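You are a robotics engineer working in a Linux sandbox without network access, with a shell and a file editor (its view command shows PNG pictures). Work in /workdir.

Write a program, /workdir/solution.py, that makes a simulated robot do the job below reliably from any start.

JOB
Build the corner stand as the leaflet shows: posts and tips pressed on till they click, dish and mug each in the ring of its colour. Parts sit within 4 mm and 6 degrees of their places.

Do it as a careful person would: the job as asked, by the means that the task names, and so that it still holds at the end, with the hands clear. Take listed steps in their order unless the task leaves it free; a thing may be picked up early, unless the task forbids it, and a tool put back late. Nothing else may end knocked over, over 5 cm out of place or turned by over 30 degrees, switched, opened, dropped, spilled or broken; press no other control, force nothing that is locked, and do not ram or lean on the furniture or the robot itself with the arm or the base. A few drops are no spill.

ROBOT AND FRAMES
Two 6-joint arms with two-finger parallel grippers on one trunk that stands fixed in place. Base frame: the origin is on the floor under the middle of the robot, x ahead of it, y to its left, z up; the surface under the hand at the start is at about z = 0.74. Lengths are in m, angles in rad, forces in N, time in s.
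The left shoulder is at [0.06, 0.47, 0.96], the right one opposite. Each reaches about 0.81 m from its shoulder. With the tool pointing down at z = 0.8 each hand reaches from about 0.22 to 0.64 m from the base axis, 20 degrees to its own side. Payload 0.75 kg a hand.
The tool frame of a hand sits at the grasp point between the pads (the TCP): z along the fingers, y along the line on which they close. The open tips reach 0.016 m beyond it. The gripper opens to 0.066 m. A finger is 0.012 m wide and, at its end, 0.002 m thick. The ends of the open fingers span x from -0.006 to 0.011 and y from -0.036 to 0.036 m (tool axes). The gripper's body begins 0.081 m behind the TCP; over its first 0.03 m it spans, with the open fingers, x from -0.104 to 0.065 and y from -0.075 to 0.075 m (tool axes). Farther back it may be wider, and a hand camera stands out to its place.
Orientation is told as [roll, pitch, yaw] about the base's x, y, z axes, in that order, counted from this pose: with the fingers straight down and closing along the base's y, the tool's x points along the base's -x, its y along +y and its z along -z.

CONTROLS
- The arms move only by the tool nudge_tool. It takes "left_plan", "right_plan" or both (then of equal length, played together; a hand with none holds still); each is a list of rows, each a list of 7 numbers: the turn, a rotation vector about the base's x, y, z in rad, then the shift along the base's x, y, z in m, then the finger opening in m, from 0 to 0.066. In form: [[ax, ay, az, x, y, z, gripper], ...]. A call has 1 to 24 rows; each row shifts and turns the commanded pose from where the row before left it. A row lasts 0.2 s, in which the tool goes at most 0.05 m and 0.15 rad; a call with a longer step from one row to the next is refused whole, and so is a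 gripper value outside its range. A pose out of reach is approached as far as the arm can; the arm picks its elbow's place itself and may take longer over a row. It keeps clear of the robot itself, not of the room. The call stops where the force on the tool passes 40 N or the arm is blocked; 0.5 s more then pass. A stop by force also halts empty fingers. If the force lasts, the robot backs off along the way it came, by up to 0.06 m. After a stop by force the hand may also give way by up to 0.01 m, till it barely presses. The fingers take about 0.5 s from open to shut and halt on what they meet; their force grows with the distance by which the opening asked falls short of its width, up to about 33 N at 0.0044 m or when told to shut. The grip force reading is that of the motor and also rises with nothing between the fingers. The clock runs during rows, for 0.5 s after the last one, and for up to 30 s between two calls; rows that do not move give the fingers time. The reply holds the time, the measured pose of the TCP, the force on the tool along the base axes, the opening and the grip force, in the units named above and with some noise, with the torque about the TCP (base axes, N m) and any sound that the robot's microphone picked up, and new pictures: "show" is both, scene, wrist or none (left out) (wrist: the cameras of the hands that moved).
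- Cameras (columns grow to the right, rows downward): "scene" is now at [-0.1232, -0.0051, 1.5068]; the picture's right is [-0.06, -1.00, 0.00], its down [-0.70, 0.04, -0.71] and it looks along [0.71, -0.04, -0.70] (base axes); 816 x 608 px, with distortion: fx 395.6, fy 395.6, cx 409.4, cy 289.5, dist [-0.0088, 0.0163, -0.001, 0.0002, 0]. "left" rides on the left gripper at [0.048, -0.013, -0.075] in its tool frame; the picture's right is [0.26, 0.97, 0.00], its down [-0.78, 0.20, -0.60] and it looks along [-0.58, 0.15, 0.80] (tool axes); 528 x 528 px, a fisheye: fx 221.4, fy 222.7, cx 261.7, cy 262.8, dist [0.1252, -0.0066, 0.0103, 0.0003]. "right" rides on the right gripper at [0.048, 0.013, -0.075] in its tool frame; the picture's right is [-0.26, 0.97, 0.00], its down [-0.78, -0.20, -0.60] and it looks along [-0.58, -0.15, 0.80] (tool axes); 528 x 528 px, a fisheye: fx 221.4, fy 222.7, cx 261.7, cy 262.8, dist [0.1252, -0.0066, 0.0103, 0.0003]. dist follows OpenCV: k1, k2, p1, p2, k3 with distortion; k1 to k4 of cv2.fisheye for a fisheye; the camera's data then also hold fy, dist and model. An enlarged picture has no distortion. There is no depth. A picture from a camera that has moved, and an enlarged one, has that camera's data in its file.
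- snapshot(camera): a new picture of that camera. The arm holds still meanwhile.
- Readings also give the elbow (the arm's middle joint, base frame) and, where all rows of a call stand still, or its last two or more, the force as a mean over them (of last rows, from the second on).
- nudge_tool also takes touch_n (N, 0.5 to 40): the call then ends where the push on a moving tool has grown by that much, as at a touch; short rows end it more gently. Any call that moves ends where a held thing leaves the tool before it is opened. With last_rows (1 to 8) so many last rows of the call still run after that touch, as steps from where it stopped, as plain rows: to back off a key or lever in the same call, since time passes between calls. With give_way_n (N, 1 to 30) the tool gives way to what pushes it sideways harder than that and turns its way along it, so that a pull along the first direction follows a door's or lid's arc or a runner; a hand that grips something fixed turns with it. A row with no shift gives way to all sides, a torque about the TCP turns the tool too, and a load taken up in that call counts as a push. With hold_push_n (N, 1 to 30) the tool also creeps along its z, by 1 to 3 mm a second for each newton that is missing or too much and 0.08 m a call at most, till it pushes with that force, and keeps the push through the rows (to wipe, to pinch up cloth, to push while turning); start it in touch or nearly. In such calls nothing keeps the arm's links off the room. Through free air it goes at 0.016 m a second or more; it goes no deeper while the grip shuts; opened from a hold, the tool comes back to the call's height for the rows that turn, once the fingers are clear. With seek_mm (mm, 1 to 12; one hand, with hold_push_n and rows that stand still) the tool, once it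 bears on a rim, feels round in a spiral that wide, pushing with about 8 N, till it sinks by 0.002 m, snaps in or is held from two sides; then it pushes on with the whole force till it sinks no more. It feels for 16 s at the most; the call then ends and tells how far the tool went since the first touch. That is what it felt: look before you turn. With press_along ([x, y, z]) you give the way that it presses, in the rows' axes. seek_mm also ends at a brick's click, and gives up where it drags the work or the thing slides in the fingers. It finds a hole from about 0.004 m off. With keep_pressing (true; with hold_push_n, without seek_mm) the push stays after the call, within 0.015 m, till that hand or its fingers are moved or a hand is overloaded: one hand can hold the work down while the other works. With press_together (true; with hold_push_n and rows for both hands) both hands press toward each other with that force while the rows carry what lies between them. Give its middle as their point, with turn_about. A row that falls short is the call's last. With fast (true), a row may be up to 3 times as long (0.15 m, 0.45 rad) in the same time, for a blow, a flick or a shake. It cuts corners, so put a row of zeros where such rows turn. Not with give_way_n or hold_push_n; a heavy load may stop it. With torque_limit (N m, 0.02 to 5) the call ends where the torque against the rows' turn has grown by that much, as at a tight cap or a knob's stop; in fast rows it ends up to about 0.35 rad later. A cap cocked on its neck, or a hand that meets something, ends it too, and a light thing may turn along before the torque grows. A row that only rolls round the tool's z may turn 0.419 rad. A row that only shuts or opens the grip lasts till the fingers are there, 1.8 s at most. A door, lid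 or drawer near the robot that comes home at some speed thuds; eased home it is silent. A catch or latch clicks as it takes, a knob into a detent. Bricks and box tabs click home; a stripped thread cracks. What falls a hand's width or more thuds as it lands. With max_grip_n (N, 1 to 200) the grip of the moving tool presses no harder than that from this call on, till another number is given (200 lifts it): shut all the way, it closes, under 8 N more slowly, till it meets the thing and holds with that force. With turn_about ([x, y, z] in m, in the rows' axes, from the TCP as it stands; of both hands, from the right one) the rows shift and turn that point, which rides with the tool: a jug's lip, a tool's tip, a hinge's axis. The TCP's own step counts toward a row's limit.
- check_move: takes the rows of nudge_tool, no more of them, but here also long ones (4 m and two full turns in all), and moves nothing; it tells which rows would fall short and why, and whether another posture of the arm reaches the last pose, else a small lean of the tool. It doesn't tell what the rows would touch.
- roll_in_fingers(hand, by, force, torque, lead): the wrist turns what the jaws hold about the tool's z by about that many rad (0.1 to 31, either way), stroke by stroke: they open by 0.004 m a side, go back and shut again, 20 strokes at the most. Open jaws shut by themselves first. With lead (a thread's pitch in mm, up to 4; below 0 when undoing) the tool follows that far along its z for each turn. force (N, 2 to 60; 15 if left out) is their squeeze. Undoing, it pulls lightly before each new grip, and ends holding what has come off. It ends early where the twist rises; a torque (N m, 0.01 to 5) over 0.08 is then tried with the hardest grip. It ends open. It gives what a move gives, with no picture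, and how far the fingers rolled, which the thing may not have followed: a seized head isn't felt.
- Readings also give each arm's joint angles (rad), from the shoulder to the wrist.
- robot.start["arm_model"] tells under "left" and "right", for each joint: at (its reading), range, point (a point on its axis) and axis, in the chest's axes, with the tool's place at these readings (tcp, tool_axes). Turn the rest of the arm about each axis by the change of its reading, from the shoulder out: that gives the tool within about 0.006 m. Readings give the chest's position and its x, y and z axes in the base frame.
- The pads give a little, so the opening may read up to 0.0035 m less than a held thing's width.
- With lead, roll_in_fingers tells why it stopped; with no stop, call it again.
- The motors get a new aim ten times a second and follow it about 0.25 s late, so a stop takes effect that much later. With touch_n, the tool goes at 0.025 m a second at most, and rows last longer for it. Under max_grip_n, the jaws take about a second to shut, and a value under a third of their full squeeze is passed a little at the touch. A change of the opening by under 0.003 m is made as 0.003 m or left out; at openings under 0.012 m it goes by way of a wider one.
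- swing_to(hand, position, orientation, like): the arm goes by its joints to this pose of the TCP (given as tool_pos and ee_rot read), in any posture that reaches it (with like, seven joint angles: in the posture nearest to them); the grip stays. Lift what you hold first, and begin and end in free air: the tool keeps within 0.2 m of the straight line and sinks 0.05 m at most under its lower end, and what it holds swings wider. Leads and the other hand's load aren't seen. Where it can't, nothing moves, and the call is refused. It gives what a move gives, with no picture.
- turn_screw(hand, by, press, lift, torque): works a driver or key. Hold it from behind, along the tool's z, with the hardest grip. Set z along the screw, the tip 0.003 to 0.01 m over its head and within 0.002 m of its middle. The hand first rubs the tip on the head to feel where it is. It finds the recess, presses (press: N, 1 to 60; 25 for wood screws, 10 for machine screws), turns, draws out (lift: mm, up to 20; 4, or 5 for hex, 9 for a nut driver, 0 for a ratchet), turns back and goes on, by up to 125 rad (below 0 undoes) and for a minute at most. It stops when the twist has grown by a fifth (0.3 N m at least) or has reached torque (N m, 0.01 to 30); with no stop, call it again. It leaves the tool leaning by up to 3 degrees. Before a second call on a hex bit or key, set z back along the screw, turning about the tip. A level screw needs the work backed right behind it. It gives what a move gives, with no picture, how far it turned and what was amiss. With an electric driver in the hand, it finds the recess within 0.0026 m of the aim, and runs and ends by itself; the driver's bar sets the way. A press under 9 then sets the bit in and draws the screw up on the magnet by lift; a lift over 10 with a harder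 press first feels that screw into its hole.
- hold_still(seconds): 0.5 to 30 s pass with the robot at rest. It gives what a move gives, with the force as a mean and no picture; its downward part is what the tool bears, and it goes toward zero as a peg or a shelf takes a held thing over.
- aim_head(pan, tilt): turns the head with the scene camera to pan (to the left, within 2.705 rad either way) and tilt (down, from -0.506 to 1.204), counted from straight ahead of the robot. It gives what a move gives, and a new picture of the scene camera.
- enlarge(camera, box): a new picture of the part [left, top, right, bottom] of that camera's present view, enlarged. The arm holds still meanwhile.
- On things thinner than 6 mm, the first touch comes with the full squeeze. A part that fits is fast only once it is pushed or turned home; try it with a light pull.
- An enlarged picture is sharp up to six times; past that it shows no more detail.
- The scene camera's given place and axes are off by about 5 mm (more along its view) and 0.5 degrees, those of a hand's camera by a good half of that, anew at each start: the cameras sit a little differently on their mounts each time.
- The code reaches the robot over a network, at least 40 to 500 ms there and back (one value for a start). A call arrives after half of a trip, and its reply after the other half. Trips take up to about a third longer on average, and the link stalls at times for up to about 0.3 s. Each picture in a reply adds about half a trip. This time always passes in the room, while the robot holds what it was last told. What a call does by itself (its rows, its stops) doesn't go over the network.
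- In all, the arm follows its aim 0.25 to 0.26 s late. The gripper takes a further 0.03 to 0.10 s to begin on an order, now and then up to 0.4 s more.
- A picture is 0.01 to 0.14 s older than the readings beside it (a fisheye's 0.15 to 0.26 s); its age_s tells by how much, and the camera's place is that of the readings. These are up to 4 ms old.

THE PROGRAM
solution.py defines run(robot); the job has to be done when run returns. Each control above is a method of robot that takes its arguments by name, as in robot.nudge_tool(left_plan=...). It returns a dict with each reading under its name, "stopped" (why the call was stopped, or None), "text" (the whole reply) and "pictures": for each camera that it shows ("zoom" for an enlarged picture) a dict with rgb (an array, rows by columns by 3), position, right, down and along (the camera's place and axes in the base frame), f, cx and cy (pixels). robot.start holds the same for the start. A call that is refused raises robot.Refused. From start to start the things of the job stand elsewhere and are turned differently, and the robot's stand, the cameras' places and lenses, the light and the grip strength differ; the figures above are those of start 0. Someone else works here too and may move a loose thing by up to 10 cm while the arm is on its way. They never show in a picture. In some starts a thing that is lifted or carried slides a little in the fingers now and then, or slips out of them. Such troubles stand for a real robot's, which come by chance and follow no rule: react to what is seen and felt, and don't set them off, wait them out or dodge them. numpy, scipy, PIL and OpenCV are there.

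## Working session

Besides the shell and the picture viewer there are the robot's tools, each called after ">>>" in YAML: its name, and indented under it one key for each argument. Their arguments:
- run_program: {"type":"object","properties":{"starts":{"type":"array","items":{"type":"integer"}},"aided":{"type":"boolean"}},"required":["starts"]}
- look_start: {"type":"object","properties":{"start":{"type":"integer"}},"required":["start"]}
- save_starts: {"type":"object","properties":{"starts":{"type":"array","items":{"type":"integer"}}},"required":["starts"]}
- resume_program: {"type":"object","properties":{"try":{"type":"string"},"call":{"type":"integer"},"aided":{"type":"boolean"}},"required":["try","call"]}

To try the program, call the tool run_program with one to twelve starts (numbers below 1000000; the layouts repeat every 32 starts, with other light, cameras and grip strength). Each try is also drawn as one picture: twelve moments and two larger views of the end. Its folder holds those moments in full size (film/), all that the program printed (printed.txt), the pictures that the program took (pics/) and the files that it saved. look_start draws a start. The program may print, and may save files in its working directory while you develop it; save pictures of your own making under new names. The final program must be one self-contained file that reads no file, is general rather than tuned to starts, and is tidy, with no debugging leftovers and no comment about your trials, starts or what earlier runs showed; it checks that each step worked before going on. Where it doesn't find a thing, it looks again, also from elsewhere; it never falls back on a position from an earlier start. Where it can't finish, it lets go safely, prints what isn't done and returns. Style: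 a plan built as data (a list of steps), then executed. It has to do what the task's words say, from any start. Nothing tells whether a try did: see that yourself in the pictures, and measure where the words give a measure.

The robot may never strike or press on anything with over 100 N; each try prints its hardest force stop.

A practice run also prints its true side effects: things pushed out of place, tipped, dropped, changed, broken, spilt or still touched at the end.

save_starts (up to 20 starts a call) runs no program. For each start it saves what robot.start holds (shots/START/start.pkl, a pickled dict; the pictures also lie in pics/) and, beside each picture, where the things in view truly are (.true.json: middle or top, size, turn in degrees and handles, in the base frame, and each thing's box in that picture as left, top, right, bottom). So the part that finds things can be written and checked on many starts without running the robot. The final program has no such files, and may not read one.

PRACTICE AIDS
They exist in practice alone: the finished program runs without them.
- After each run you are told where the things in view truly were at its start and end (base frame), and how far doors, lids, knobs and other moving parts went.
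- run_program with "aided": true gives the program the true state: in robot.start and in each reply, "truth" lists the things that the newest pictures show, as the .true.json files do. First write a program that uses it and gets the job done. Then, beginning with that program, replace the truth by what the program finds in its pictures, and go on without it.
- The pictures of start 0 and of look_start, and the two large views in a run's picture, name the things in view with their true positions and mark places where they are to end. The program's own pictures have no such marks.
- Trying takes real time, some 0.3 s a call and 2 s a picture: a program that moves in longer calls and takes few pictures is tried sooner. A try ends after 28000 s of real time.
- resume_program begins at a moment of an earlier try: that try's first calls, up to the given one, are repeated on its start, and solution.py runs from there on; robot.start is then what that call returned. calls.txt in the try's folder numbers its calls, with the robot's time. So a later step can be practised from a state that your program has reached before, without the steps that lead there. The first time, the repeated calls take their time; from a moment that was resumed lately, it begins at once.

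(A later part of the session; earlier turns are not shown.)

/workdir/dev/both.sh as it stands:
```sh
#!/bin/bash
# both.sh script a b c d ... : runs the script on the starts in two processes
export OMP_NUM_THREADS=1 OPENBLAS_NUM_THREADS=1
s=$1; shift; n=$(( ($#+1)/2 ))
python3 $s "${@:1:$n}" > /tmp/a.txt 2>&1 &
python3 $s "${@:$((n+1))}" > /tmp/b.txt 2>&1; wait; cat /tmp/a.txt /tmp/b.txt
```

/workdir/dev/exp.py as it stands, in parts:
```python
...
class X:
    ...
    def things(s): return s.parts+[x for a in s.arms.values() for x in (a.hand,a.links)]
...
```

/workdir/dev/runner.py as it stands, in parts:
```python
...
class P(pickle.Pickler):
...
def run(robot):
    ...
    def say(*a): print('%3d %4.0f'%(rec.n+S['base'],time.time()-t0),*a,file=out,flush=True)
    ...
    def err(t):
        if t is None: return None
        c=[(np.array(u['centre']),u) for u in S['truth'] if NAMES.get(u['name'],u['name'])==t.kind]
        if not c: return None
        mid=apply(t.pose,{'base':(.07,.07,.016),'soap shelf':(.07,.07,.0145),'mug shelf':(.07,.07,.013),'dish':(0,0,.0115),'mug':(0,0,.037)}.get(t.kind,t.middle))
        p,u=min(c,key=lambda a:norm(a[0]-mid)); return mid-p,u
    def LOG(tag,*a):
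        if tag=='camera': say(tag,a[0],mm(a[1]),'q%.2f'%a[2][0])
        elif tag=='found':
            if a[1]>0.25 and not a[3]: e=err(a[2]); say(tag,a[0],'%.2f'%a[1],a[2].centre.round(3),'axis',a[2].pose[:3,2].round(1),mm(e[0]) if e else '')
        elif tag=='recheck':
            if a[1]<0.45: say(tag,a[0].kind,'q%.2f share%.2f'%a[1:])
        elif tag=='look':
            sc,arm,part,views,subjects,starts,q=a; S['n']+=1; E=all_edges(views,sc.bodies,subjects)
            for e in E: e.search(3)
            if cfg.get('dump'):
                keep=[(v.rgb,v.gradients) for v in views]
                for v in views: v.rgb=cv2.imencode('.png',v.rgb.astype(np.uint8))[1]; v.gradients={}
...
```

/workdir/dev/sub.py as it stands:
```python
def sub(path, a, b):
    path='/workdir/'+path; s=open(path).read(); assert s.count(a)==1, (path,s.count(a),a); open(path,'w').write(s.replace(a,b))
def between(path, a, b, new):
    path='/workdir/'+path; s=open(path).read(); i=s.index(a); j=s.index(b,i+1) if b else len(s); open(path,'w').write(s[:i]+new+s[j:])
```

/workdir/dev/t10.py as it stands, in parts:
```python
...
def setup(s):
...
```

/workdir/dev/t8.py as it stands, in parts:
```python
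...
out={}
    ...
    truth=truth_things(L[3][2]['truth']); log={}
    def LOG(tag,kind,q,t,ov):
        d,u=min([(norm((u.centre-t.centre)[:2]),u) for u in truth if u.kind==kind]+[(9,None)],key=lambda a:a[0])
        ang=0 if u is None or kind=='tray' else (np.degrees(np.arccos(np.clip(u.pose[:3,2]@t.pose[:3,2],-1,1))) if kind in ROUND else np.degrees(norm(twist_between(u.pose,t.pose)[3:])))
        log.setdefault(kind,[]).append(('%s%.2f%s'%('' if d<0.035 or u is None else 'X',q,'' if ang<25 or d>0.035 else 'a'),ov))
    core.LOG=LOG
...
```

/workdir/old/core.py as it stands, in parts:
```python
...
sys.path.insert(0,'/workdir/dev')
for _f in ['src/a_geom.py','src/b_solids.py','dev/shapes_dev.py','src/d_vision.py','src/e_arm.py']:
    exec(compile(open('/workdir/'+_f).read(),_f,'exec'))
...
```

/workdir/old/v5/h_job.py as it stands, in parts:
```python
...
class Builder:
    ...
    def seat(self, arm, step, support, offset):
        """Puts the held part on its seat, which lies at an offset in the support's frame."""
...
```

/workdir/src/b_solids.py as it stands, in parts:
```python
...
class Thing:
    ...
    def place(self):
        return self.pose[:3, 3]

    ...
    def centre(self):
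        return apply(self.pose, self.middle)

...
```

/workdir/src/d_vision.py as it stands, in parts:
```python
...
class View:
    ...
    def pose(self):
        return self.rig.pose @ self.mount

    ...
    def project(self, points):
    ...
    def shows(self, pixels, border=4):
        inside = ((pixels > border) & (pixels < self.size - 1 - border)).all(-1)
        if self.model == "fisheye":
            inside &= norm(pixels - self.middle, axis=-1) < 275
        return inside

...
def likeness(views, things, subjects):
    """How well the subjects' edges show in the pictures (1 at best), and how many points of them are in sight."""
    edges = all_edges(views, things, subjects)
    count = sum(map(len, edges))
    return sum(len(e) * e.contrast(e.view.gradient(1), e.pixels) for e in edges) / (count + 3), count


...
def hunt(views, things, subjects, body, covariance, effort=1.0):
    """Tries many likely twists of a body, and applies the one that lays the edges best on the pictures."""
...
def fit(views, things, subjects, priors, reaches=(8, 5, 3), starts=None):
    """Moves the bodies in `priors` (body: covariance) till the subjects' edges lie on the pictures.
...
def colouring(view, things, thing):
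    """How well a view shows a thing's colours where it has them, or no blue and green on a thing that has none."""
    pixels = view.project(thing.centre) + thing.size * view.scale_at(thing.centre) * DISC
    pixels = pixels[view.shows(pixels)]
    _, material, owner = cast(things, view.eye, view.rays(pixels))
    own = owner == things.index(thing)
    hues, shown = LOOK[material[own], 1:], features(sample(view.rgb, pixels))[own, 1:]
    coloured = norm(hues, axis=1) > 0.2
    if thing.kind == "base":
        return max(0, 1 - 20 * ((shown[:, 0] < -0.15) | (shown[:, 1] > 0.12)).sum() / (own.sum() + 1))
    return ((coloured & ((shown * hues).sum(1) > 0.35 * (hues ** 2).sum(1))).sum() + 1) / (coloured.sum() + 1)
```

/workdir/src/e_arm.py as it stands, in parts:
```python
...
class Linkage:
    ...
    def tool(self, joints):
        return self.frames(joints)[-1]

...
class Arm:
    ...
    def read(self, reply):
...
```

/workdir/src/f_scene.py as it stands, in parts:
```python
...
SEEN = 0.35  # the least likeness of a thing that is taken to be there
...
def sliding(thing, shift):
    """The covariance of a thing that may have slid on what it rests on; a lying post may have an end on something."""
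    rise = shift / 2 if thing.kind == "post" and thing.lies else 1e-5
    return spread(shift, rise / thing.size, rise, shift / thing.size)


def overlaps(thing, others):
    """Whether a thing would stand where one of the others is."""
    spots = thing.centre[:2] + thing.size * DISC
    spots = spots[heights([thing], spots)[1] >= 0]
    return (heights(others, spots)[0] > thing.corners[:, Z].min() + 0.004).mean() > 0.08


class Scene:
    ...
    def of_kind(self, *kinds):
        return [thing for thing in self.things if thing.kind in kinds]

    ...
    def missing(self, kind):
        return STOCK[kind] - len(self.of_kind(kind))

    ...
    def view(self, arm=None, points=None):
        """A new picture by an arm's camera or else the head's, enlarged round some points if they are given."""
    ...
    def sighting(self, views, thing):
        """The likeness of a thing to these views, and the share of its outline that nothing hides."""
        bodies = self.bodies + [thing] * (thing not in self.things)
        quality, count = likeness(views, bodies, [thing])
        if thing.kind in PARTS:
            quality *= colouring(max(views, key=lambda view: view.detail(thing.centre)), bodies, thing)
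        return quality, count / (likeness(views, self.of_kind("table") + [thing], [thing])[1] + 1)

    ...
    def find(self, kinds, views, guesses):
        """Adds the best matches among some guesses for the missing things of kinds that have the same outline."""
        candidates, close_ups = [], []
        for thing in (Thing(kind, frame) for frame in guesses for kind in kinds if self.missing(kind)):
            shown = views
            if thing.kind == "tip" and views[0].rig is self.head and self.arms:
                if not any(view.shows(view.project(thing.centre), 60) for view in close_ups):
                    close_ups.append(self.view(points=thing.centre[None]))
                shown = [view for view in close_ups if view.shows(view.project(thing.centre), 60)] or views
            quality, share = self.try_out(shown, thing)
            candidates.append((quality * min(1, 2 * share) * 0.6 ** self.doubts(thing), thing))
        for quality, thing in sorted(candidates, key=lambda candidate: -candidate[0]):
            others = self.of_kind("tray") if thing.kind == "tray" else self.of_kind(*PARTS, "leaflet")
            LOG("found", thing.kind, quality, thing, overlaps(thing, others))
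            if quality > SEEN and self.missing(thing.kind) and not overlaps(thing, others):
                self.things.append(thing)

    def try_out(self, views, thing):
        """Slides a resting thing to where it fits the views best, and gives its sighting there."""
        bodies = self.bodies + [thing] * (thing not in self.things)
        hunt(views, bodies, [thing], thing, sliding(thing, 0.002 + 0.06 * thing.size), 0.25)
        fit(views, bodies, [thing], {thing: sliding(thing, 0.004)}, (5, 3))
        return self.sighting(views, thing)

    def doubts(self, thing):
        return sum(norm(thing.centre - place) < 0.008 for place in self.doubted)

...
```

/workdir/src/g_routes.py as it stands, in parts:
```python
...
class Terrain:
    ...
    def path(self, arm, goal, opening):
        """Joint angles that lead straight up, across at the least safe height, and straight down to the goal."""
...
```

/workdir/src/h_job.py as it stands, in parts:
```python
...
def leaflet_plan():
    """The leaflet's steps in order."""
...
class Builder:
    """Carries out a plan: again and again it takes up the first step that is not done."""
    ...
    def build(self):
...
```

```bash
        if unseen := self.unseen(views, landmarks, part, support):
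            for body, frame in starts.items():
                body.pose = frame
            raise Trouble(f"the {arm.name} camera does not show the {unseen} where expected")
        arm.learn(doubts[arm.hand] + spread(0.0004, 0.002))
        return views

    def hunt_held(self, views, arm):
        """Finds a held part again if it has slid in the fingers, and gives the covariance of its pose."""
        part, slide = arm.held, 0.001
        for reach in (0.003, 0.01):
            expected, before = part.pose, likeness(views, self.bodies, [part])[0]
            if reach > 0.003 and before > SEEN:
                break
            hunt(views, self.bodies, [part], part, arm.looseness(reach))
            if likeness(views, self.bodies, [part])[0] > before + 0.15:
                slide = 0.003
            else:
                part.pose = expected
        return arm.looseness(slide)

    def hunt_resting(self, views, part, support):
        """Finds a resting part, and which way round a lying one is; gives the covariance of its pose."""
        doubt = spread(0.002, 0.03) if support else sliding(part, 0.004)
        hunt(views, self.bodies, [part], part, doubt)
        if part.lies:
            quality, frame = self.try_out(views, part)[0], part.pose
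            part.pose = pose(part.centre) @ about(Z, np.pi) @ pose(-part.centre) @ frame
            other = self.try_out(views, part)[0]
            LOG("ways", quality, other)
            if other < quality + 0.03:
                part.pose = frame
        return doubt

    def unseen(self, views, landmarks, part, support):
        """Names what the views ought to show and do not. A thing that is gone from the table is forgotten."""
        if likeness(views[:1], self.bodies, landmarks)[0] < SEEN:
            return "things near it"
        for thing in self.landmarks() + [part] * bool(part and part.in_hand):
            if thing not in (part, support) and (thing.holder or thing not in landmarks or self.doubts(thing)):
                continue
            quality, count = likeness(views, self.bodies, [thing])
            if thing is part:
                gone = quality < (SEEN / 2 if support or part.in_hand else SEEN)
            else:
                gone = count > 40 and quality < (SEEN if thing is support else SEEN / 4)
            if gone:
                self.doubted.append(thing.centre)
                if thing.kind in ROUND and not thing.holder and thing.corners[:, Z].min() < TABLE_TOP + 0.01:
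                    self.things.remove(thing)
                return thing.kind
        return None
''')
sub('src/b_solids.py','self.kind, self.pose, self.holder = kind, frame, None','self.kind, self.pose, self.holder, self.fast = kind, frame, None, False')
sub('src/b_solids.py','it moves with its holder, a hand or the part that it sits on."""','it moves with its holder: a hand, or the part that it sits or is clicked fast on."""')

# ---- routes
sub('src/g_routes.py','WALL = 0.003\n','')
sub('src/g_routes.py','''    width: float


def opening_for''','''    width: float
    ghosts: list        # if the part is only set aside: things that it is to keep clear of, though they are not there


def opening_for''')
between('src/g_routes.py','    def free_spots(','        sides = ConvexHull','''    def free_spots(self, radius):
        """Places among the things, and so surely over the table, where the floor is level and clear all round."""
        outline = self.cells[self.height > TABLE_TOP + 0.001]
''')
between('src/g_routes.py','class Planner:',None,'''class Planner:
    """Chooses the arm, the grasp and any stops on the table by which a part gets to its seat."""

    def __init__(self, scene, part, seat, ghosts=(), leniency=0.0):
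        self.arms, self.part, self.seats = scene.arms, part, same_poses(part.kind, seat)
        self.grasps, self.ghosts, self.leniency = grasps_of(part.kind), ghosts, leniency
        others = [thing for thing in scene.things if thing is not part]
        self.now = Terrain(others)
        self.later = Terrain([*others, *ghosts]) if ghosts else self.now

    def costs(self, terrain, arm, frames, grasps, leniency):
        """How awkward it is to hold the part in each frame by each grasp; infinite where it can't be done."""
        tools, openings = (frames[:, None] @ grasps.tool).reshape(-1, 4, 4), np.tile(opening_for(grasps.width), len(frames))
        costs, usable = np.full(len(tools), np.inf), np.flatnonzero(tools[:, 2, Z] < -0.25)
        margin = np.array([0.0, 0.02, 0.05, 0.15, 0.08, 0.15]) * (1 - leniency)
        for height in (0.025, 0.0):
            joints = arm.joints_for(raised(tools[usable], height)).reshape(-1, 6)
            within = ((joints > JOINT_LOW + margin) & (joints < JOINT_HIGH - margin)).all(1)
            usable, joints = usable[within], joints[within]
        for some in np.array_split(np.arange(len(usable)), len(usable) // 300 + 1) if len(usable) else ():
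            room = terrain.room(arm, joints[some], openings[usable[some]], 0.001 - 0.002 * leniency)
            _, _, bend, roll, wrist, spin = joints[some].T
            costs[usable[some]] = np.where(
                room < 0.003 - 0.002 * leniency, np.inf,
                (0.006 / room.clip(0.001, 0.02)) ** 2 + (np.maximum(0.95 - bend, 0) / 0.33) ** 2
                + (np.maximum(0.7 - wrist, 0) / 0.35) ** 2 + 0.6 * roll ** 2 + 0.08 * spin ** 2
                + sum(1.5 * np.exp(-(norm(joints[some] - bad, axis=1) / 0.4) ** 2) for bad in arm.bad_postures))
        return costs.reshape(len(frames), len(grasps.tool))

    @functools.cached_property
    def direct(self):
        """For each arm and grasp: the cost of going straight to the seat."""
        return {arm: self.costs(self.later, arm, self.seats, self.grasps, self.leniency).min(0) + self.grasps.cost
                for arm in self.arms}

    @functools.cached_property
    def relays(self):
        """Poses in which the part may be put down, the cost of going on from each, and the cost for each arm
        and grasp of going by way of them."""
        kind = self.part.kind
        attitudes = [pose()] if kind in ROUND else list(upright(kind, 12))
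        if self.part.lies and kind in LYING_RADIUS:
            attitudes += list(lying(kind, 12))
        stops = [same_poses(kind, pose(spot) @ attitude)
                 for spot in self.later.free_spots(0.7 * self.part.size + 0.01) for attitude in attitudes]
        if not stops:
            raise Trouble(f"there is no room to put the {kind} down")
        sizes = [len(stop) for stop in stops]
        reach = {arm: np.minimum.reduceat(self.costs(self.later, arm, np.vstack(stops), self.grasps, self.leniency),
                                          np.cumsum(sizes) - sizes) for arm in self.arms}
        relayed = self.direct
        for _ in range(3):
            rest = RELAY_COST + np.min([(reach[arm] + np.minimum(self.direct[arm], relayed[arm])).min(1)
                                        for arm in self.arms], axis=0)
            relayed = {arm: (reach[arm] + rest[:, None]).min(0) + self.grasps.cost for arm in self.arms}
        return np.vstack(stops), np.repeat(rest, sizes), relayed

    def pick(self, onward, terrain):
        """The best first grasp of a resting part, given for each arm and grasp the cost of going on."""
        frames, routes = same_poses(self.part.kind, self.part.pose), []
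        for arm in self.arms:
            costs = self.costs(terrain, arm, frames, self.grasps, self.leniency) + onward[arm]
            frame, grasp = np.unravel_index(costs.argmin(), costs.shape)
            routes.append(Route(costs.min(), self.part, arm, frames[frame] @ self.grasps.tool[grasp],
                                self.grasps.width[grasp], self.ghosts))
        return cheapest(routes)

    def straight(self):
        return self.pick(self.direct, self.now)

    def relayed(self):
        return self.pick(self.relays[2], self.now)

    def hemmed_in(self):
        """Whether the part will be hard to take once the ghosts are there."""
        anywhere = dict.fromkeys(self.arms, self.grasps.cost)
        return self.pick(anywhere, self.later).cost > self.pick(anywhere, self.now).cost + RELAY_COST

    def place(self, arm, to_seat):
        """Where a held part is to go next: its pose there, and whether that is its seat."""
        grasp = Grasp((inv(self.part.pose) @ arm.pose)[None], np.array([arm.gap]), 0.0)
        costs = self.costs(self.later, arm, self.seats, grasp, 1.0)[:, 0] + (0 if to_seat else np.inf)
        if costs.min() > RELAY_COST + 3:
            stops, rest, _ = self.relays
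            others = self.costs(self.later, arm, stops, grasp, 1.0)[:, 0] + np.minimum(rest, 100)
            if others.min() < costs.min():
                return stops[others.argmin()], False
        if np.isinf(costs.min()):
            raise Trouble(f"there is no place for the {self.part.kind}")
        return self.seats[costs.argmin()], True
''')
sub('src/g_routes.py','def opening_for(width):','''def cheapest(routes):
    return min(routes, key=lambda route: route.cost)


def opening_for(width):''')
sub('src/g_routes.py','''def same_poses(kind, frame):''','''def same_poses(kind, frame):''')
EOF
cat > src/h_job.py <<'EOF'


# ----------------------------------------------------------------------------
# Handling the parts
# ----------------------------------------------------------------------------

GRIPPED_FORCES, TOP_FORCES = np.arange(3, 19, 2.5), np.arange(4, 37, 4.0)
SHOULDERS = {"post": POST_RISE, "tip": 0.021}  # the heights at which the fingertips can press on them from above
FUMBLES = 0.0015 * np.array([(0, 0, 0), (0, 0, 0), (1, 0, 0), (-0.5, 0.87, 0), (-0.5, -0.87, 0)])


class Seat(NamedTuple):
    support: Thing
    offset: np.ndarray  # the part's pose in the support's frame
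    depth: float        # how far the part goes down over a peg or into a ring

    @property
    def pose(self):
        return self.support.pose @ self.offset

    def misfit(self, part):
        """How far a part's feet are beside and above their places, at most, and how far it leans."""
        offsets = apply(part.pose, feet_of(part)) - apply(self.pose, feet_of(part))
        return norm(offsets[:, :2], axis=1).max(), offsets[:, Z].max(), np.arccos(min(part.pose[2, 2], 1))

    def has_entered(self, part):
        beside, above, _ = self.misfit(part)
        LOG("down", part, self.pose)
        return beside < 0.004 and above < self.depth - 0.003

    def holds(self, part):
        beside, above, lean = self.misfit(part)
        LOG("down", part, self.pose)
        return beside < 0.004 and above < 0.003 and lean < 0.06


def feet_of(part):
    """The points by which a part meets its seat."""
    return np.zeros((1, 3)) if part.kind in ROUND else level(PEGS, 0.0)


def resting(frame, height):
    """The nearest upright pose at a height."""
    return pose((*frame[:2, 3], height), swing(frame[:3, Z], UP) @ frame[:3, :3])


class Hands:
    """What the two arms do with a part; each move is aimed and checked with the cameras."""

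    def __init__(self, scene):
        self.scene, self.arms = scene, scene.arms

    def terrain(self, arm):
        return Terrain([thing for thing in self.scene.things if thing is not arm.held])

    def travel(self, arm, goal):
        arm.follow(self.terrain(arm).path(arm, goal, arm.gap if arm.held else arm.opening))

    def park(self, arm):
        """Takes an arm out of the way of the other one and of the head's camera."""
        place = np.array([0.3, 0.55 * arm.side, 1.04])
        if norm(arm.pose[:3, 3] - place) > 0.05:
            self.travel(arm, pose(place) @ leaning(arm.heading(place), 0.3))

    def take_turn(self, arm):
        self.park(self.arms[arm is self.arms[0]])

    def view_from(self, arm, spot):
        """Holds an arm's camera over a spot on the table, and looks."""
        self.take_turn(arm)
        goals = raised(pose((*spot, TABLE_TOP)) @ leaning(arm.heading(np.r_[spot, 0]), 0.15), np.arange(0.19, 0.36, 0.04))
        room = self.terrain(arm).room(arm, arm.joints_for(goals, JOINT_LOW[2]), arm.opening, 0.03)
        self.travel(arm, goals[np.argmax(room > 0.03)] if room.max() > 0.03 else goals[-1])
        return self.scene.look(arm)

    def pick(self, route):
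        arm, part = route.arm, route.part
        grasp, axis = inv(part.pose) @ route.tool, part.pose[:3, Z]

        def over(height):
            return raised(part.pose @ grasp, height)

        close = part.middle[Z] + 0.014
        self.take_turn(arm)
        arm.opening = opening_for(route.width)
        self.travel(arm, over(close + 0.05))
        for height in (close, close / 2):
            self.scene.look(arm, part)
            if part.pose[:3, Z] @ axis < 0.9:
                raise Trouble(f"the {part.kind} lies another way round")
            arm.move(over(height), stride=0.015)
        arm.settle(over(close / 2), np.zeros(3), across=0.0015, tries=2)
        arm.move(over(0), stride=0.01)
        arm.settle(over(0), np.zeros(3), across=0.001, tries=3)
        LOG("grasp", arm, part, grasp)
        arm.grip(0.0)
        if not -0.004 < arm.gap - route.width < 0.003 or arm.gap < 0.001:
            raise Trouble(f"the fingers did not close on the {part.kind}")
        part.pose = pose(-(inv(arm.pose) @ over(0))[Y, 3] * arm.pose[:3, Y]) @ part.pose
        part.holder, arm.held = arm.hand, part
        if part.kind == "post" and not part.lies and 0.003 < part.place[Z] - TABLE_TOP < 0.01:
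            self.scene.things.append(Thing("tray pin", pose(part.place)))
        arm.move(raised(arm.pose, 0.025), stride=0.007)

    def let_go(self, arm):
        """Takes off the pressure, opens the fingers and lifts them clear."""
        part = arm.held
        arm.press(arm.pose, np.zeros(3), [0])
        part.holder = arm.held = None
        arm.grip(opening_for(arm.gap))
        arm.move(raised(arm.pose, max(part.middle[Z], 0.02) + 0.015), stride=0.01)

    def put_down(self, arm, frame):
        part = arm.held
        self.travel(arm, arm.bringing(frame, 0.04))
        self.scene.look(arm, part)
        arm.move(arm.bringing(frame, 0.012))
        self.scene.look(arm, part)
        arm.settle(arm.bringing(frame, 0.008), apply(inv(arm.pose), part.centre), across=0.003, angle=0.015)
        arm.move(arm.bringing(frame, -0.002), stride=0.005, free=False)
        part.pose = pose((part.place - frame[:3, 3]) * (1, 1, 0)) @ frame
        self.let_go(arm)

    def enter(self, arm, seat, clicks):
        """Lowers the held part onto its seat, and presses one that is to click as hard as the grip holds."""
        part = arm.held

        def foot():
            return apply(inv(arm.pose) @ part.pose, feet_of(part).mean(0))

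        def is_down():
            return arm.clicked or (self.scene.look(arm, part, seat.support) and seat.has_entered(part))

        self.travel(arm, arm.bringing(seat.pose, seat.depth + 0.035))
        self.scene.look(arm, part, seat.support)
        for fumble in pose(FUMBLES):
            for height in (0.014, 0.007):
                arm.move(arm.bringing(seat.pose, seat.depth + height), stride=0.01)
                self.scene.look(arm, part, seat.support)
            goal = fumble @ arm.bringing(seat.pose, 0)
            arm.settle(raised(goal, seat.depth + 0.004), foot(), angle=0.025 if part.kind in ROUND else 0.009, tries=5)
            LOG("hover", arm, part, seat.pose)
            arm.move(pose(apply(goal, foot()) - apply(arm.pose, foot())) @ arm.pose, stride=0.005, free=False)
            arm.press(arm.pose, foot(), [1.5])
            if not is_down():
                continue
            if clicks and not arm.clicked:
                goal = arm.bringing(seat.pose, 0)
                arm.press(pose(apply(arm.pose, foot()) - apply(goal, foot())) @ goal, foot(), GRIPPED_FORCES)
            if not clicks or is_down():
                return
        raise Trouble(f"the {part.kind} does not go down onto its seat")

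    def press_home(self, arm, part, seat):
        """Presses on a part from above with the fingertips till it clicks."""
        axes = arm.pose[:3, :3]
        corner = min(((x, 0, FINGER[0][2]) for x in FINGER[0][0]), key=lambda point: (axes @ point)[Z])

        def over(frame, height):
            return pose(apply(frame, (SHOULDERS[part.kind] + height) * UP) - axes @ corner, axes)

        for _ in range(2):
            arm.move(over(part.pose, 0.014))
            self.scene.look(arm, part, seat.support)
            if not seat.has_entered(part):
                break
            arm.opening = 0.02 if part.kind == "post" else 0.006
            arm.move(over(part.pose, 0.004), stride=0.005)
            arm.settle(over(part.pose, 0.003), corner, across=0.001)
            arm.grip(0.006)
            arm.move(over(seat.pose, 0), stride=0.005, free=False)
            arm.press(over(seat.pose, 0), corner, TOP_FORCES)
            arm.press(arm.pose, corner, [0])
            arm.grip(0.03)
            arm.move(raised(arm.pose, 0.025), stride=0.01)
            if arm.clicked:
                return
        raise Trouble(f"the {part.kind} did not click")

    def fit_on(self, arm, seat, clicks):
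        """Puts the held part on its seat; it then belongs to the seat's support."""
        part, arm.clicked = arm.held, False
        try:
            self.enter(arm, seat, clicks)
            self.let_go(arm)
            part.pose = resting(part.pose, seat.pose[2, 3])
            if not clicks:
                self.scene.look(arm, part, seat.support)
                if not seat.holds(part):
                    raise Trouble(f"the {part.kind} does not sit in its place")
                part.pose, part.holder = resting(part.pose, seat.pose[2, 3]), seat.support
            elif not arm.clicked:
                self.press_home(arm, part, seat)
        finally:
            if clicks and arm.clicked:
                part.pose, part.holder, part.fast, arm.held = seat.pose, seat.support, True, None

    def get_clear(self):
        """Frees and parks both arms; a part that has slipped out of the fingers is forgotten."""
        for arm in self.arms:
            arm.rest()
            if arm.held and arm.gap < 0.001:
                self.scene.things.remove(arm.held)
                arm.held = None
            if not arm.held and arm.opening < 0.01:
                arm.grip(min(arm.gap + 0.015, OPEN))
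            self.park(arm)


# ----------------------------------------------------------------------------
# The job
# ----------------------------------------------------------------------------

class Step(NamedTuple):
    part: str       # what is put on
    support: str    # the part that carries it
    place: tuple    # in the support's frame
    depth: float    # how far it goes down over a peg or into a ring
    clicks: bool    # whether it is pressed on till it clicks

    def __str__(self):
        return f"{self.part} on the {self.support}"


def leaflet_plan():
    """The leaflet's steps in order."""
    return [*[Step("post", "base", (*peg, SLAB_TOP), 0.012, True) for peg in PEGS],
            Step("soap shelf", "base", (0, 0, SLAB_TOP + POST_RISE), 0.009, False),
            Step("dish", "soap shelf", (*RING, SHELF_FLOOR), 0.006, False),
            *[Step("post", "soap shelf", (*peg, STUD_FOOT), 0.012, True) for peg in PEGS],
            Step("mug shelf", "soap shelf", (0, 0, STUD_FOOT + POST_RISE), 0.009, False),
            *[Step("tip", "mug shelf", (*peg, STUD_FOOT), 0.009, True) for peg in PEGS],
            Step("mug", "mug shelf", (*RING, SHELF_FLOOR), 0.006, False)]


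NEAR_VIEWPOINTS, FAR_VIEWPOINTS = np.array([(0.4, 0.27), (0.38, 0.06)]), np.array([(0.58, 0.08), (0.62, 0.32)])
MOVES_PER_STEP = 6
KEEP_OUT = [turned("room", [(0.09, 0), (0.09, 0.01), (0, 0.01)])]


class Builder:
    """Carries out a plan: again and again it takes up the first step that is not done."""

    def __init__(self, robot, plan):
        self.scene = Scene(robot, [Arm(robot, name) for name in ("left", "right")])
        self.hands, self.arms, self.plan = Hands(self.scene), self.scene.arms, plan
        self.troubles = (Trouble, robot.Refused)
        self.prepared, self.ghosts, self.set_aside, self.misses = False, (), [], 0

    def look_around(self, viewpoints):
        """Looks from the hands' cameras, which also shows how the arms truly stand."""
        for arm, spot in itertools.product(self.arms, viewpoints):
            self.scene.search(self.hands.view_from(arm, spot * (1, arm.side)))

    def prepare(self):
        for arm in self.arms:
            self.hands.park(arm)
        self.scene.aim_head()
        for arm in self.arms:
            self.scene.calibrate_camera(arm)
        self.scene.survey()
        self.look_around(NEAR_VIEWPOINTS)
        self.prepared = True

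    def take_stock(self):
        self.hands.get_clear()
        self.scene.survey()

    def is_done(self, step):
        return any(part.holder and part.holder.kind == step.support
                   and norm(apply(part.holder.pose, step.place) - part.place) < 0.01
                   for part in self.scene.of_kind(step.part))

    def to_do(self):
        return [step for step in self.plan if not self.is_done(step)]

    def next_step_for(self, kind):
        return next((step for step in self.to_do() if step.part == kind), None)

    def support_of(self, step):
        """The part that carries a step's seat, or a ghost of it in its place if it is not there yet."""
        if earlier := self.next_step_for(step.support):
            return Thing(step.support, self.support_of(earlier).pose @ pose(earlier.place))
        if self.scene.missing(step.support):
            raise Trouble(f"the {step.support} is not to be seen")
        return self.scene.of_kind(step.support)[0]

    def planner(self, part, ghosts=(), leniency=0.0):
        step = self.next_step_for(part.kind)
        return Planner(self.scene, part, self.support_of(step).pose @ pose(step.place), ghosts, leniency)

    def early_route(self):
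        """A route away for a part that the growing stand would hem in."""
        for part in self.scene.loose(*ROUND):
            support = self.support_of(self.next_step_for(part.kind))
            if (support not in self.scene.things and self.set_aside.count(part) < 2
                    and norm((part.centre - support.centre)[:2]) < 2 * support.size):
                planner = self.planner(part, [support], leniency=0.5)
                if planner.hemmed_in() and np.isfinite((route := planner.relayed()).cost):
                    return route
        return None

    def own_route(self, step):
        """The best route of a part to a step's seat; parts that stand round the dish go first."""
        seat = apply(self.support_of(step).pose, step.place)
        parts = self.scene.loose(step.part)
        parts = [part for part in parts if norm(part.place - seat) < 0.02] or parts
        for leniency in (0.0, 0.8):
            planners = [self.planner(part, leniency=leniency) for part in parts]
            routes = [planner.straight() for planner in planners]
            if cheapest(routes).cost > RELAY_COST + 3:
                routes += [planner.relayed() for planner in planners]
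            best = min(routes, key=lambda route: route.cost + sum(25 * norm(route.part.place - dish.place)
                                                                  for dish in self.scene.loose("dish")))
            if np.isfinite(best.cost):
                return best
        return None

    def clearing_route(self, step):
        """A route away for the nearest part that may be in the way of a step's own."""
        pairs = [(norm(other.centre - part.centre), part, other) for part in self.scene.loose(step.part)
                 for other in self.scene.loose(*ROUND) if other is not part]
        for distance, part, other in sorted(pairs, key=lambda pair: pair[0]):
            if distance < 0.06 + part.size + other.size:
                route = self.planner(other, [Thing("keep out", pose(part.centre), KEEP_OUT)], leniency=0.5).relayed()
                if np.isfinite(route.cost):
                    return route
        raise Trouble(f"no arm can take a {step.part} to its seat")

    def fetch(self, step):
        """Picks up the part that is to move next."""
        if not self.scene.loose(step.part) or self.scene.missing("base"):
            self.look_around(np.vstack([NEAR_VIEWPOINTS, FAR_VIEWPOINTS]))
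        if not self.scene.loose(step.part):
            raise Trouble(f"no loose {step.part} is to be seen")
        route = self.early_route() or self.own_route(step) or self.clearing_route(step)
        LOG("route", step, route)
        self.hands.pick(route)
        self.ghosts, self.misses = route.ghosts, 0
        self.set_aside += [route.part] * bool(route.ghosts)

    def deliver(self, arm, step):
        """Takes the held part to its seat, or to a stop: on its way there, out of the way, or to be gripped anew."""
        to_seat = step is not None and arm.held.kind == step.part and not self.ghosts and self.misses < 3
        self.misses += 1
        frame, seated = self.planner(arm.held, self.ghosts).place(arm, to_seat)
        LOG("deliver", arm, frame, seated)
        if seated:
            support = self.support_of(step)
            self.hands.fit_on(arm, Seat(support, inv(support.pose) @ frame, step.depth), step.clicks)
        else:
            self.hands.put_down(arm, frame)

    def holding_arm(self):
        return next((arm for arm in self.arms if arm.held), None)

    def carry_out(self, step):
        """Makes one move toward a step; after the last step it looks at the whole once more."""
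        if not self.prepared:
            self.prepare()
        if not self.holding_arm():
            self.fetch(step)
        self.deliver(self.holding_arm(), step)
        if not self.to_do():
            self.take_stock()

    def attempt(self, action, *arguments):
        """Does an action, and tells whether it went without trouble."""
        try:
            action(*arguments)
        except self.troubles as trouble:
            print(f"Trouble: {trouble}")
            return False
        return True

    def build(self):
        moves = collections.Counter()
        while (to_do := self.to_do()) and moves[to_do[0]] < MOVES_PER_STEP:
            LOG("state", self)
            moves[to_do[0]] += 1
            if self.attempt(self.carry_out, to_do[0]):
                for arm in self.arms:
                    arm.bad_postures.clear()
            else:
                for arm in self.arms:
                    arm.bad_postures.append(arm.joints)
                self.attempt(self.take_stock)
        for _ in range(3):
            if self.holding_arm():
                self.attempt(self.deliver, self.holding_arm(), None)
            self.attempt(self.hands.get_clear)
        print("Not done: " + ", ".join(map(str, to_do)) if to_do else "The stand is built.")


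def run(robot):
    Builder(robot, leaflet_plan()).build()
EOF
python3 - <<'EOF'
import sys; sys.path.insert(0,'/workdir/dev')
from sub import *
sub('src/a_geom.py','import functools','import collections\nimport functools')
sub('src/e_arm.py','''    def error_slopes(self):''','''    def bringing(self, frame, height):
        """The tool's pose that brings the held part to a height over a frame."""
        return raised(frame, height) @ inv(self.held.pose) @ self.pose

    def error_slopes(self):''')
sub('dev/runner.py',"elif tag in('hover','down'): arm,part,seat=a; say('  '+tag,mm(twist_between(seat,part.pose)),'F',arm.reading('ft_force'))","elif tag in('hover','down'): part,seat=a[-2:]; say('  '+tag,mm(twist_between(seat,part.pose)))")
sub('dev/runner.py',"len(b.placed)>=cfg['steps']","13-len(b.to_do())>=cfg['steps']")
sub('dev/runner.py',"core.Builder.prepare=lambda s:None; b.build(leaflet_plan())","b.troubles=(Trouble,rec.Refused); b.build()")
sub('dev/runner.py',"with open('state%03d.pk'%(rec.n+S['base']),'wb') as f: P(f).dump((b,rec.start))","keep,b.troubles=b.troubles,None\n            with open('state%03d.pk'%(rec.n+S['base']),'wb') as f: P(f).dump((b,rec.start))\n            b.troubles=keep")
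sub('dev/runner.py',"say('ROUTE',a[0],r.arm.name,","say('ROUTE',r.part.kind+'(aside)'*bool(r.ghosts),'on the x',r.arm.name,")
EOF
cat dev/t10.py; dev/both.sh dev/t8.py 2 4 7 15 30 31 3 10 13 18 21 25 | cut -c1-330
```

```text
# offline: routes for all layouts from the truth
import sys,time; sys.path.insert(0,'/workdir/dev')
from core import *
import json
def all_truth(s):
    seen=[]
    for cam in('scene','left','right'):
        for t in json.load(open(f'/workdir/shots/{s}/pics/000_{cam}.true.json'))['things']:
            if not any(u['name']==t['name'] and u['centre']==t['centre'] for u in seen): seen.append(t)
    return seen
def setup(s):
    class R: start=pickle.load(open(f'/workdir/shots/{s}/start.pkl','rb'))
    b=Builder(R); sc=b.scene; sc.things=truth_things(all_truth(s)); base,=sc.of_kind('base')
    if not sc.of_kind('leaflet'): sc.things.append(Thing('leaflet',flat_pose(base.centre[0]+0.2,base.centre[1],0.74)))
    if len(sc.of_kind('tray'))<2:
        P=np.mean([p.place for p in sc.of_kind('post')],0); S=np.mean([p.centre for p in sc.of_kind('soap shelf','mug shelf')],0)
        for c in (P,S):
            if all(norm(t.place[:2]-c[:2])>0.1 for t in sc.of_kind('tray')): sc.things.append(Thing('tray',flat_pose(c[0],c[1],0.74)))
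    return b,sc,base
if __name__=='__main__':
  for s in map(int,sys.argv[1:]):
    b,sc,base=setup(s)
    out=[]; t0=time.time()
    for step in leaflet_plan():
        try: support,seat=b.seat_of(step)
        except Trouble: out.append('??'); break
        legs=''
        for leg in range(4):
            try: cost,part,arm,tool,w=b.route(step)
            except Trouble as t:
                legs+='FAIL' if 'no arm' in str(t) else '?'
                for p in [p for p in sc.of_kind(step.part) if not p.holder][:1]: p.pose=seat; p.holder=support
                break
            pl=Planner(sc,part,seat); grasp=inv(part.pose)@tool
            arm.hand.pose=tool; arm.gap=w; frame,seated=pl.place(arm)
            legs+='%s%.1f/%.0f'%(arm.name[0].upper() if w>0.004 else arm.name[0],np.arccos(-grasp[2,2]),cost); part.pose=frame
            if seated: part.holder=support; break
            legs+='>'
        out.append(legs)
    print(s,'y%.2f'%(base.centre[1]),' '.join(out).replace("'",''),flush=True)
2 25s tray 0.69 0.63 | leaflet 0.87 0.58 | base 0.92 X0.51 | mug shelf 0.72 X0.01 (0.32a) | soap shelf 0.67 X0.00 (0.48a) | post 0.68 0.62 0.58 0.58 0.55 0.54 X0.22 | mug 0.67 | dish 0.76 | tip 0.70 0.67 0.55 X0.32 (0.49a)
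4 29s tray X0.78 0.44 | leaflet 0.62 0.53 | base 0.90 X0.53 (0.25a) | mug shelf 0.77 X0.01 (0.41a) | soap shelf 0.67 X0.00 (0.40a) | post 0.63 0.53 0.51 0.49 0.47 0.45 0.44 | mug 0.80 X0.06 | dish 0.78 | tip 0.80 0.80 0.64 X0.42 (0.55a)
7 19s tray 0.84 0.63 | leaflet 0.96 0.48 | base 0.91 X0.35 | mug shelf 0.48 X0.00 | soap shelf 0.47 X0.02 (0.28a) | post 0.70 0.65 0.62 0.61 0.60 0.57 X0.19 | mug 0.67 | dish 0.70 0.12 | tip 0.71 0.68 0.48 X0.09 (0.56a)
15 22s tray 0.48 0.43 | leaflet 0.76 0.51 | base 0.87 X0.30 (0.31a) | soap shelf 0.82 X0.00 (0.51a) | mug shelf 0.70 X0.01 (0.39a) | post 0.65 0.62 0.56 0.56 0.55 0.47 X0.18 | mug 0.81 X0.03 | dish 0.73 | tip 0.69 0.59 0.50 X0.31 (0.53a)
30 24s tray X0.82 0.60 | leaflet 0.81 0.59 | base 0.88 X0.32 (0.29a) | soap shelf 0.77 X0.00 (0.45a) | mug shelf 0.66 X0.00 | post 0.58 0.55 0.55 0.54 0.54 0.46 X0.38 | mug 0.81 X0.05 | dish 0.64 0.15 | tip 0.71 0.66 0.59a 0.25 (0.52a)
31 26s tray 0.82 0.71 | leaflet 0.84 0.47 | base 0.89 X0.38 (0.28a) | soap shelf 0.81 X0.00 (0.49a) | mug shelf 0.78 X0.01 (0.44a) | post 0.61 0.61 0.60 0.58 0.58 0.54 X0.07 | mug 0.73 X0.25 | dish 0.71 X0.00 | tip 0.83 0.79 0.33a 0.33 (0.54a)
3 33s tray X0.77 0.54 | leaflet 0.88 0.52 | base 0.92 X0.36 (0.16a) | mug shelf 0.76 X0.00 (0.42a) | soap shelf 0.64 X0.03 (0.36a) | post 0.69 0.61 0.60 0.57 0.52 0.52 X0.37 | mug 0.76 X0.04 | dish 0.74 X0.00 | tip 0.77 0.73 0.73 0.26a (0.62a)
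10 24s tray 0.83 0.82 | leaflet 0.87 0.47 | base 0.94 X0.32 (0.30a) | soap shelf 0.85 X0.00 (0.52a) | mug shelf 0.77 X0.01 (0.51a) | post 0.66 0.61 0.60 0.60 0.55 0.55 X0.22 | mug 0.78 X0.07 | dish 0.71 | tip 0.82 0.81 0.64 X0.24 (0.67a)
13 24s tray 0.73 0.66 X0.20 | leaflet 0.97 0.52 | mug shelf 0.85 X0.00 (0.51a) | soap shelf 0.83 X0.00 (0.55a) | base 0.83 X0.30 (0.19a) | post 0.61 0.61 0.60 0.60 0.57 0.56 X0.29 | mug 0.83 | dish 0.70 | tip 0.81 0.76 0.75 0.33a (0.58a)
18 24s tray 0.77 0.64 | leaflet 0.81 0.50 | base 0.93 X0.35 (0.23a) | soap shelf 0.87 X0.00 (0.52a) | mug shelf 0.69 X0.00 (0.32a) | post 0.72 0.69 0.69 0.66 0.66 0.62 X0.30 | mug 0.71 X0.06 | dish 0.66 | tip 0.78 0.69 0.61 X0.33 (0.60a)
21 21s tray 0.77 0.58 | leaflet 0.85 0.44 | base 0.91 X0.35 (0.23a) | mug shelf 0.74 X0.01 (0.46a) | soap shelf 0.61 X0.01 (0.34a) | post 0.61 0.56 0.53 0.51 0.48 0.48 X0.18 | mug 0.79 | dish 0.77 0.02 | tip 0.76 0.64 0.62 X0.21 (0.51a)
25 23s tray X0.81 0.72 | leaflet 0.65 0.47 | soap shelf 0.93 X0.01 (0.55a) | base 0.90 X0.34 (0.35a) | mug shelf 0.79 X0.00 (0.36a) | post 0.70 0.63 0.55 0.52 0.49 0.49 0.44 | mug 0.82 X0.07 | dish 0.73 | tip 0.76 0.74 0.73 X0.50 (0.59a)
```

```bash
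cd /workdir && python3 - <<'EOF'
import sys; sys.path.insert(0,'/workdir/dev')
from sub import *
between('src/f_scene.py','        candidates, close_ups = [], []','    def try_out(','''        candidates, close_ups = {}, []
        for thing in (Thing(kind, frame) for frame in guesses for kind in kinds if self.missing(kind)):
            candidates[thing] = views
            if thing.kind == "tip" and views[0].rig is self.head and self.arms:
                if not any(view.shows(view.project(thing.centre), 60) for view in close_ups):
                    close_ups.append(self.view(points=thing.centre[None]))
                candidates[thing] = [view for view in close_ups if view.shows(view.project(thing.centre), 60)] or views
            self.slide_to_fit(candidates[thing], thing)

        def merit(thing):
            others = self.of_kind("tray") if thing.kind == "tray" else self.of_kind(*PARTS, "leaflet")
            if not self.missing(thing.kind) or overlaps(thing, others):
                return 0
            quality, share = self.sighting(candidates[thing], thing)
            return quality * min(1, 2 * share) * 0.6 ** self.doubts(thing)

        while candidates:
            merits = {thing: merit(thing) for thing in candidates}
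            best = max(merits, key=merits.get)
            LOG("found", best.kind, merits[best], best, False, sorted(merits.values())[::-1])
            if merits[best] < (0.7 * SEEN if best.kind == "tray" else SEEN):
                return
            self.things.append(best)
            candidates = {thing: shown for thing, shown in candidates.items() if thing is not best and merits[thing] > SEEN / 2}

''')
between('src/f_scene.py','    def try_out(','    def doubts(','''    def slide_to_fit(self, views, thing):
        """Slides a resting thing to where it fits the views best, and gives its likeness there."""
        bodies = self.bodies + [thing] * (thing not in self.things)
        hunt(views, bodies, [thing], thing, sliding(thing, 0.002 + 0.06 * thing.size), 0.25)
        fit(views, bodies, [thing], {thing: sliding(thing, 0.004)}, (5, 3))
        return likeness(views, bodies, [thing])[0]

''')
sub('src/f_scene.py','self.try_out(views, part)[0], part.pose','self.slide_to_fit(views, part), part.pose')
sub('src/f_scene.py','other = self.try_out(views, part)[0]','other = self.slide_to_fit(views, part)')
sub('src/d_vision.py','    return ((coloured & ((shown * hues).sum(1) > 0.35 * (hues ** 2).sum(1))).sum() + 1) / (coloured.sum() + 1)','    right = coloured & ((shown * hues).sum(1) > 0.35 * (hues ** 2).sum(1))\n    return min(1, 1.3 * (right.sum() + 1) / (coloured.sum() + 1))')
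sub('dev/t8.py','def LOG(tag,kind,q,t,ov):','def LOG(tag,kind,q,t,ov,qs):\n        if q<0.15: return')
sub('dev/t8.py',"log.setdefault(kind,[]).append(('%s%.2f%s'%('' if d<0.035 or u is None else 'X',q,'' if ang<25 or d>0.035 else 'a'),ov))","log.setdefault(kind,[]).append(('%s%.2f%s'%('' if d<0.02 or u is None else 'X',q,'' if ang<25 or d>0.035 else 'a'),ov))")
s=open('dev/t10.py').read()
s=s[:s.index("if __name__")].replace("class R: start=","class R: Refused=ValueError; start=").replace("Builder(R)","Builder(R,leaflet_plan())")+'''if __name__=='__main__':
  import core
  for s in map(int,sys.argv[1:]):
    b,sc,base=setup(s); out=[]; t0=time.time()
    def pick(r):
        g=inv(r.part.pose)@r.tool; r.arm.hand.pose=r.tool; r.arm.gap=r.width; r.arm.held=r.part; r.part.holder=r.arm.hand
        out.append('%s%s%.1f/%.0f'%(r.part.kind[0]+'*' if r.ghosts else '',r.arm.name[0].upper() if r.width>0.004 else r.arm.name[0],np.arccos(-r.tool[2,2]),r.cost))
        if r.part.kind=='post' and not r.part.lies and r.part.place[2]>.743: sc.things.append(Thing('tray pin',pose(r.part.place)))
    def fit_on(arm,seat,clicks): p=arm.held; p.pose=seat.pose; p.holder=seat.support; arm.held=None; out.append(' ')
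    def put_down(arm,f): p=arm.held; p.pose=f; p.holder=None; arm.held=None; out.append('>')
    b.hands.pick,b.hands.fit_on,b.hands.put_down=pick,fit_on,put_down; b.prepared=True; b.take_stock=b.hands.get_clear=lambda:None; b.look_around=lambda v:None
    core.print=lambda t:out.append('[%s]'%t[:45])
    b.build(); print(s,'%.0fs'%(time.time()-t0),''.join(out).replace('[The stand is built.]',''),flush=True)
'''
open('dev/t10.py','w').write(s)
EOF
dev/both.sh dev/t8.py 2 4 7 15 30 31 3 25 | cut -c1-330; dev/both.sh dev/t10.py 2 30 31 3 1 5 7 4 2>&1 | cut -c1-420
```

```text
2 26s tray 0.69 0.63 | leaflet 0.87 | base 0.92 | mug shelf 0.92 | soap shelf 0.87 | post 0.71 0.62 0.59 0.58 0.55 0.55 | mug 0.71 | dish 0.82 | tip 0.71 0.67 0.55
4 30s tray X0.78 X0.44 | leaflet 0.62 | mug shelf 0.92 | base 0.90 | soap shelf 0.87 | post 0.66 0.63 0.57 0.63 0.55 X0.49 | mug 0.88 | dish 0.82 | tip 0.84 0.81 0.71
7 23s tray 0.84 0.63 | leaflet 0.96 | base 0.91 | mug shelf 0.62 | soap shelf 0.61 | post 0.70 0.67 0.63 0.62 0.61 0.61 | mug 0.72 | dish 0.78 | tip 0.71 0.70 0.62
15 30s tray X0.48 0.43 | leaflet 0.76 | soap shelf 0.96 | mug shelf 0.89 | base 0.87 | post 0.67 0.65 0.60 0.60 0.58 0.56 | mug 0.85 | dish 0.79 | tip 0.70 0.64 0.63
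30 27s tray X0.82 X0.60 | leaflet 0.81 | soap shelf 0.95 | base 0.88 | mug shelf 0.86 | post 0.61 0.68 0.58 0.58 0.63 0.57 | mug 0.88 | dish 0.71 | tip 0.76 0.74 0.62a
31 28s tray 0.82 0.71 | leaflet 0.84 | soap shelf 0.96 | mug shelf 0.93 | base 0.89 | post 0.64 0.63 0.63 0.61 0.62 0.57 | mug 0.77 | dish 0.82 | tip 0.86 0.81 0.33a
3 36s tray X0.77 0.54 | leaflet 0.88 | base 0.92 | mug shelf 0.91 | soap shelf 0.84 | post 0.71 0.63 0.63 0.62 0.58 0.58 | mug 0.78 | dish 0.79 | tip 0.77 0.73 0.73
25 30s tray X0.81 0.72 | leaflet 0.65 | soap shelf 0.97 | mug shelf 0.92 | base 0.90 | post 0.73 0.67 0.67 0.61 0.59 0.63 | mug 0.87 | dish 0.77 | tip 0.79 0.79 0.76
2 35s R0.7/2 R0.3/0 R0.4/1 l0.1/1 r0.4/0 R0.8/1 R0.4/1 R0.5/1 l0.3/1 R0.9/5 R0.6/2 R0.1/10>R0.7/2 R0.6/1 
30 61s t*L0.6/7>t*L0.6/8>L0.6/1 L0.7/2 L0.8/2 l0.0/0 m*R0.4/6>t*L0.3/11>p*R0.3/6>r0.5/7>l0.5/1 L0.6/1 R1.0/3 R0.5/6>L0.4/1 l0.2/0 L0.5/1 L0.7/3 L0.7/3 L0.2/0 
31 32s t*R0.0/15>R0.8/3 R0.4/0 R0.7/2 l0.1/0 r0.6/1 L0.6/1 R0.4/1 R0.8/2 l0.1/0 L0.6/1 L0.6/3 L0.7/4 R0.8/1 
3 22s t*L0.3/6>L0.4/1 L0.3/0 L0.7/2 l0.0/0 l0.7/2 L0.5/0 L0.6/1 L0.8/3 l0.1/0 L0.0/1 L0.3/1 L0.5/1 R0.9/10>L0.4/0 
1 26s L0.7/2 R0.6/1 R0.7/2 l0.1/0 r0.6/1 L0.9/3 R0.7/1 R0.8/2 l0.1/0 L0.3/1 L0.6/2 R0.9/4 R0.8/2 
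5 34s t*L0.4/6>L0.7/2 L0.5/0 L0.9/3 l0.1/0 r0.8/2 L0.6/1 R0.8/2 R0.9/3 l0.1/0 L0.0/0 L0.4/2 L0.8/4 R1.0/3 
7 20s R0.7/1 R0.3/0 R0.5/1 l0.0/0 r0.4/0 R0.8/1 R0.4/1 R0.6/1 l0.2/0 L0.5/1 R0.5/2 R0.7/4 R0.7/1 
4 27s t*L0.3/5>L0.4/1 L0.3/0 L0.7/2 l0.0/0 l0.6/2 L0.5/0 L0.6/1 L0.8/3 l0.1/0 L0.0/1 L0.5/1 L0.0/1 R0.4/5>L0.1/0 
```

```bash
cd /workdir && python3 - <<'EOF'
import sys; sys.path.insert(0,'/workdir/dev')
from sub import *
sub('src/h_job.py','MOVES_PER_STEP = 6','MOVES_PER_STEP = 10')
sub('dev/runner.py',"if a[1]>0.25 and not a[3]: e=err(a[2]); say(tag,a[0],'%.2f'%a[1],","if a[1]>0.2: e=err(a[2]); say(tag,a[0],'%.2f'%a[1],")
EOF
```

```text
(no output)
```

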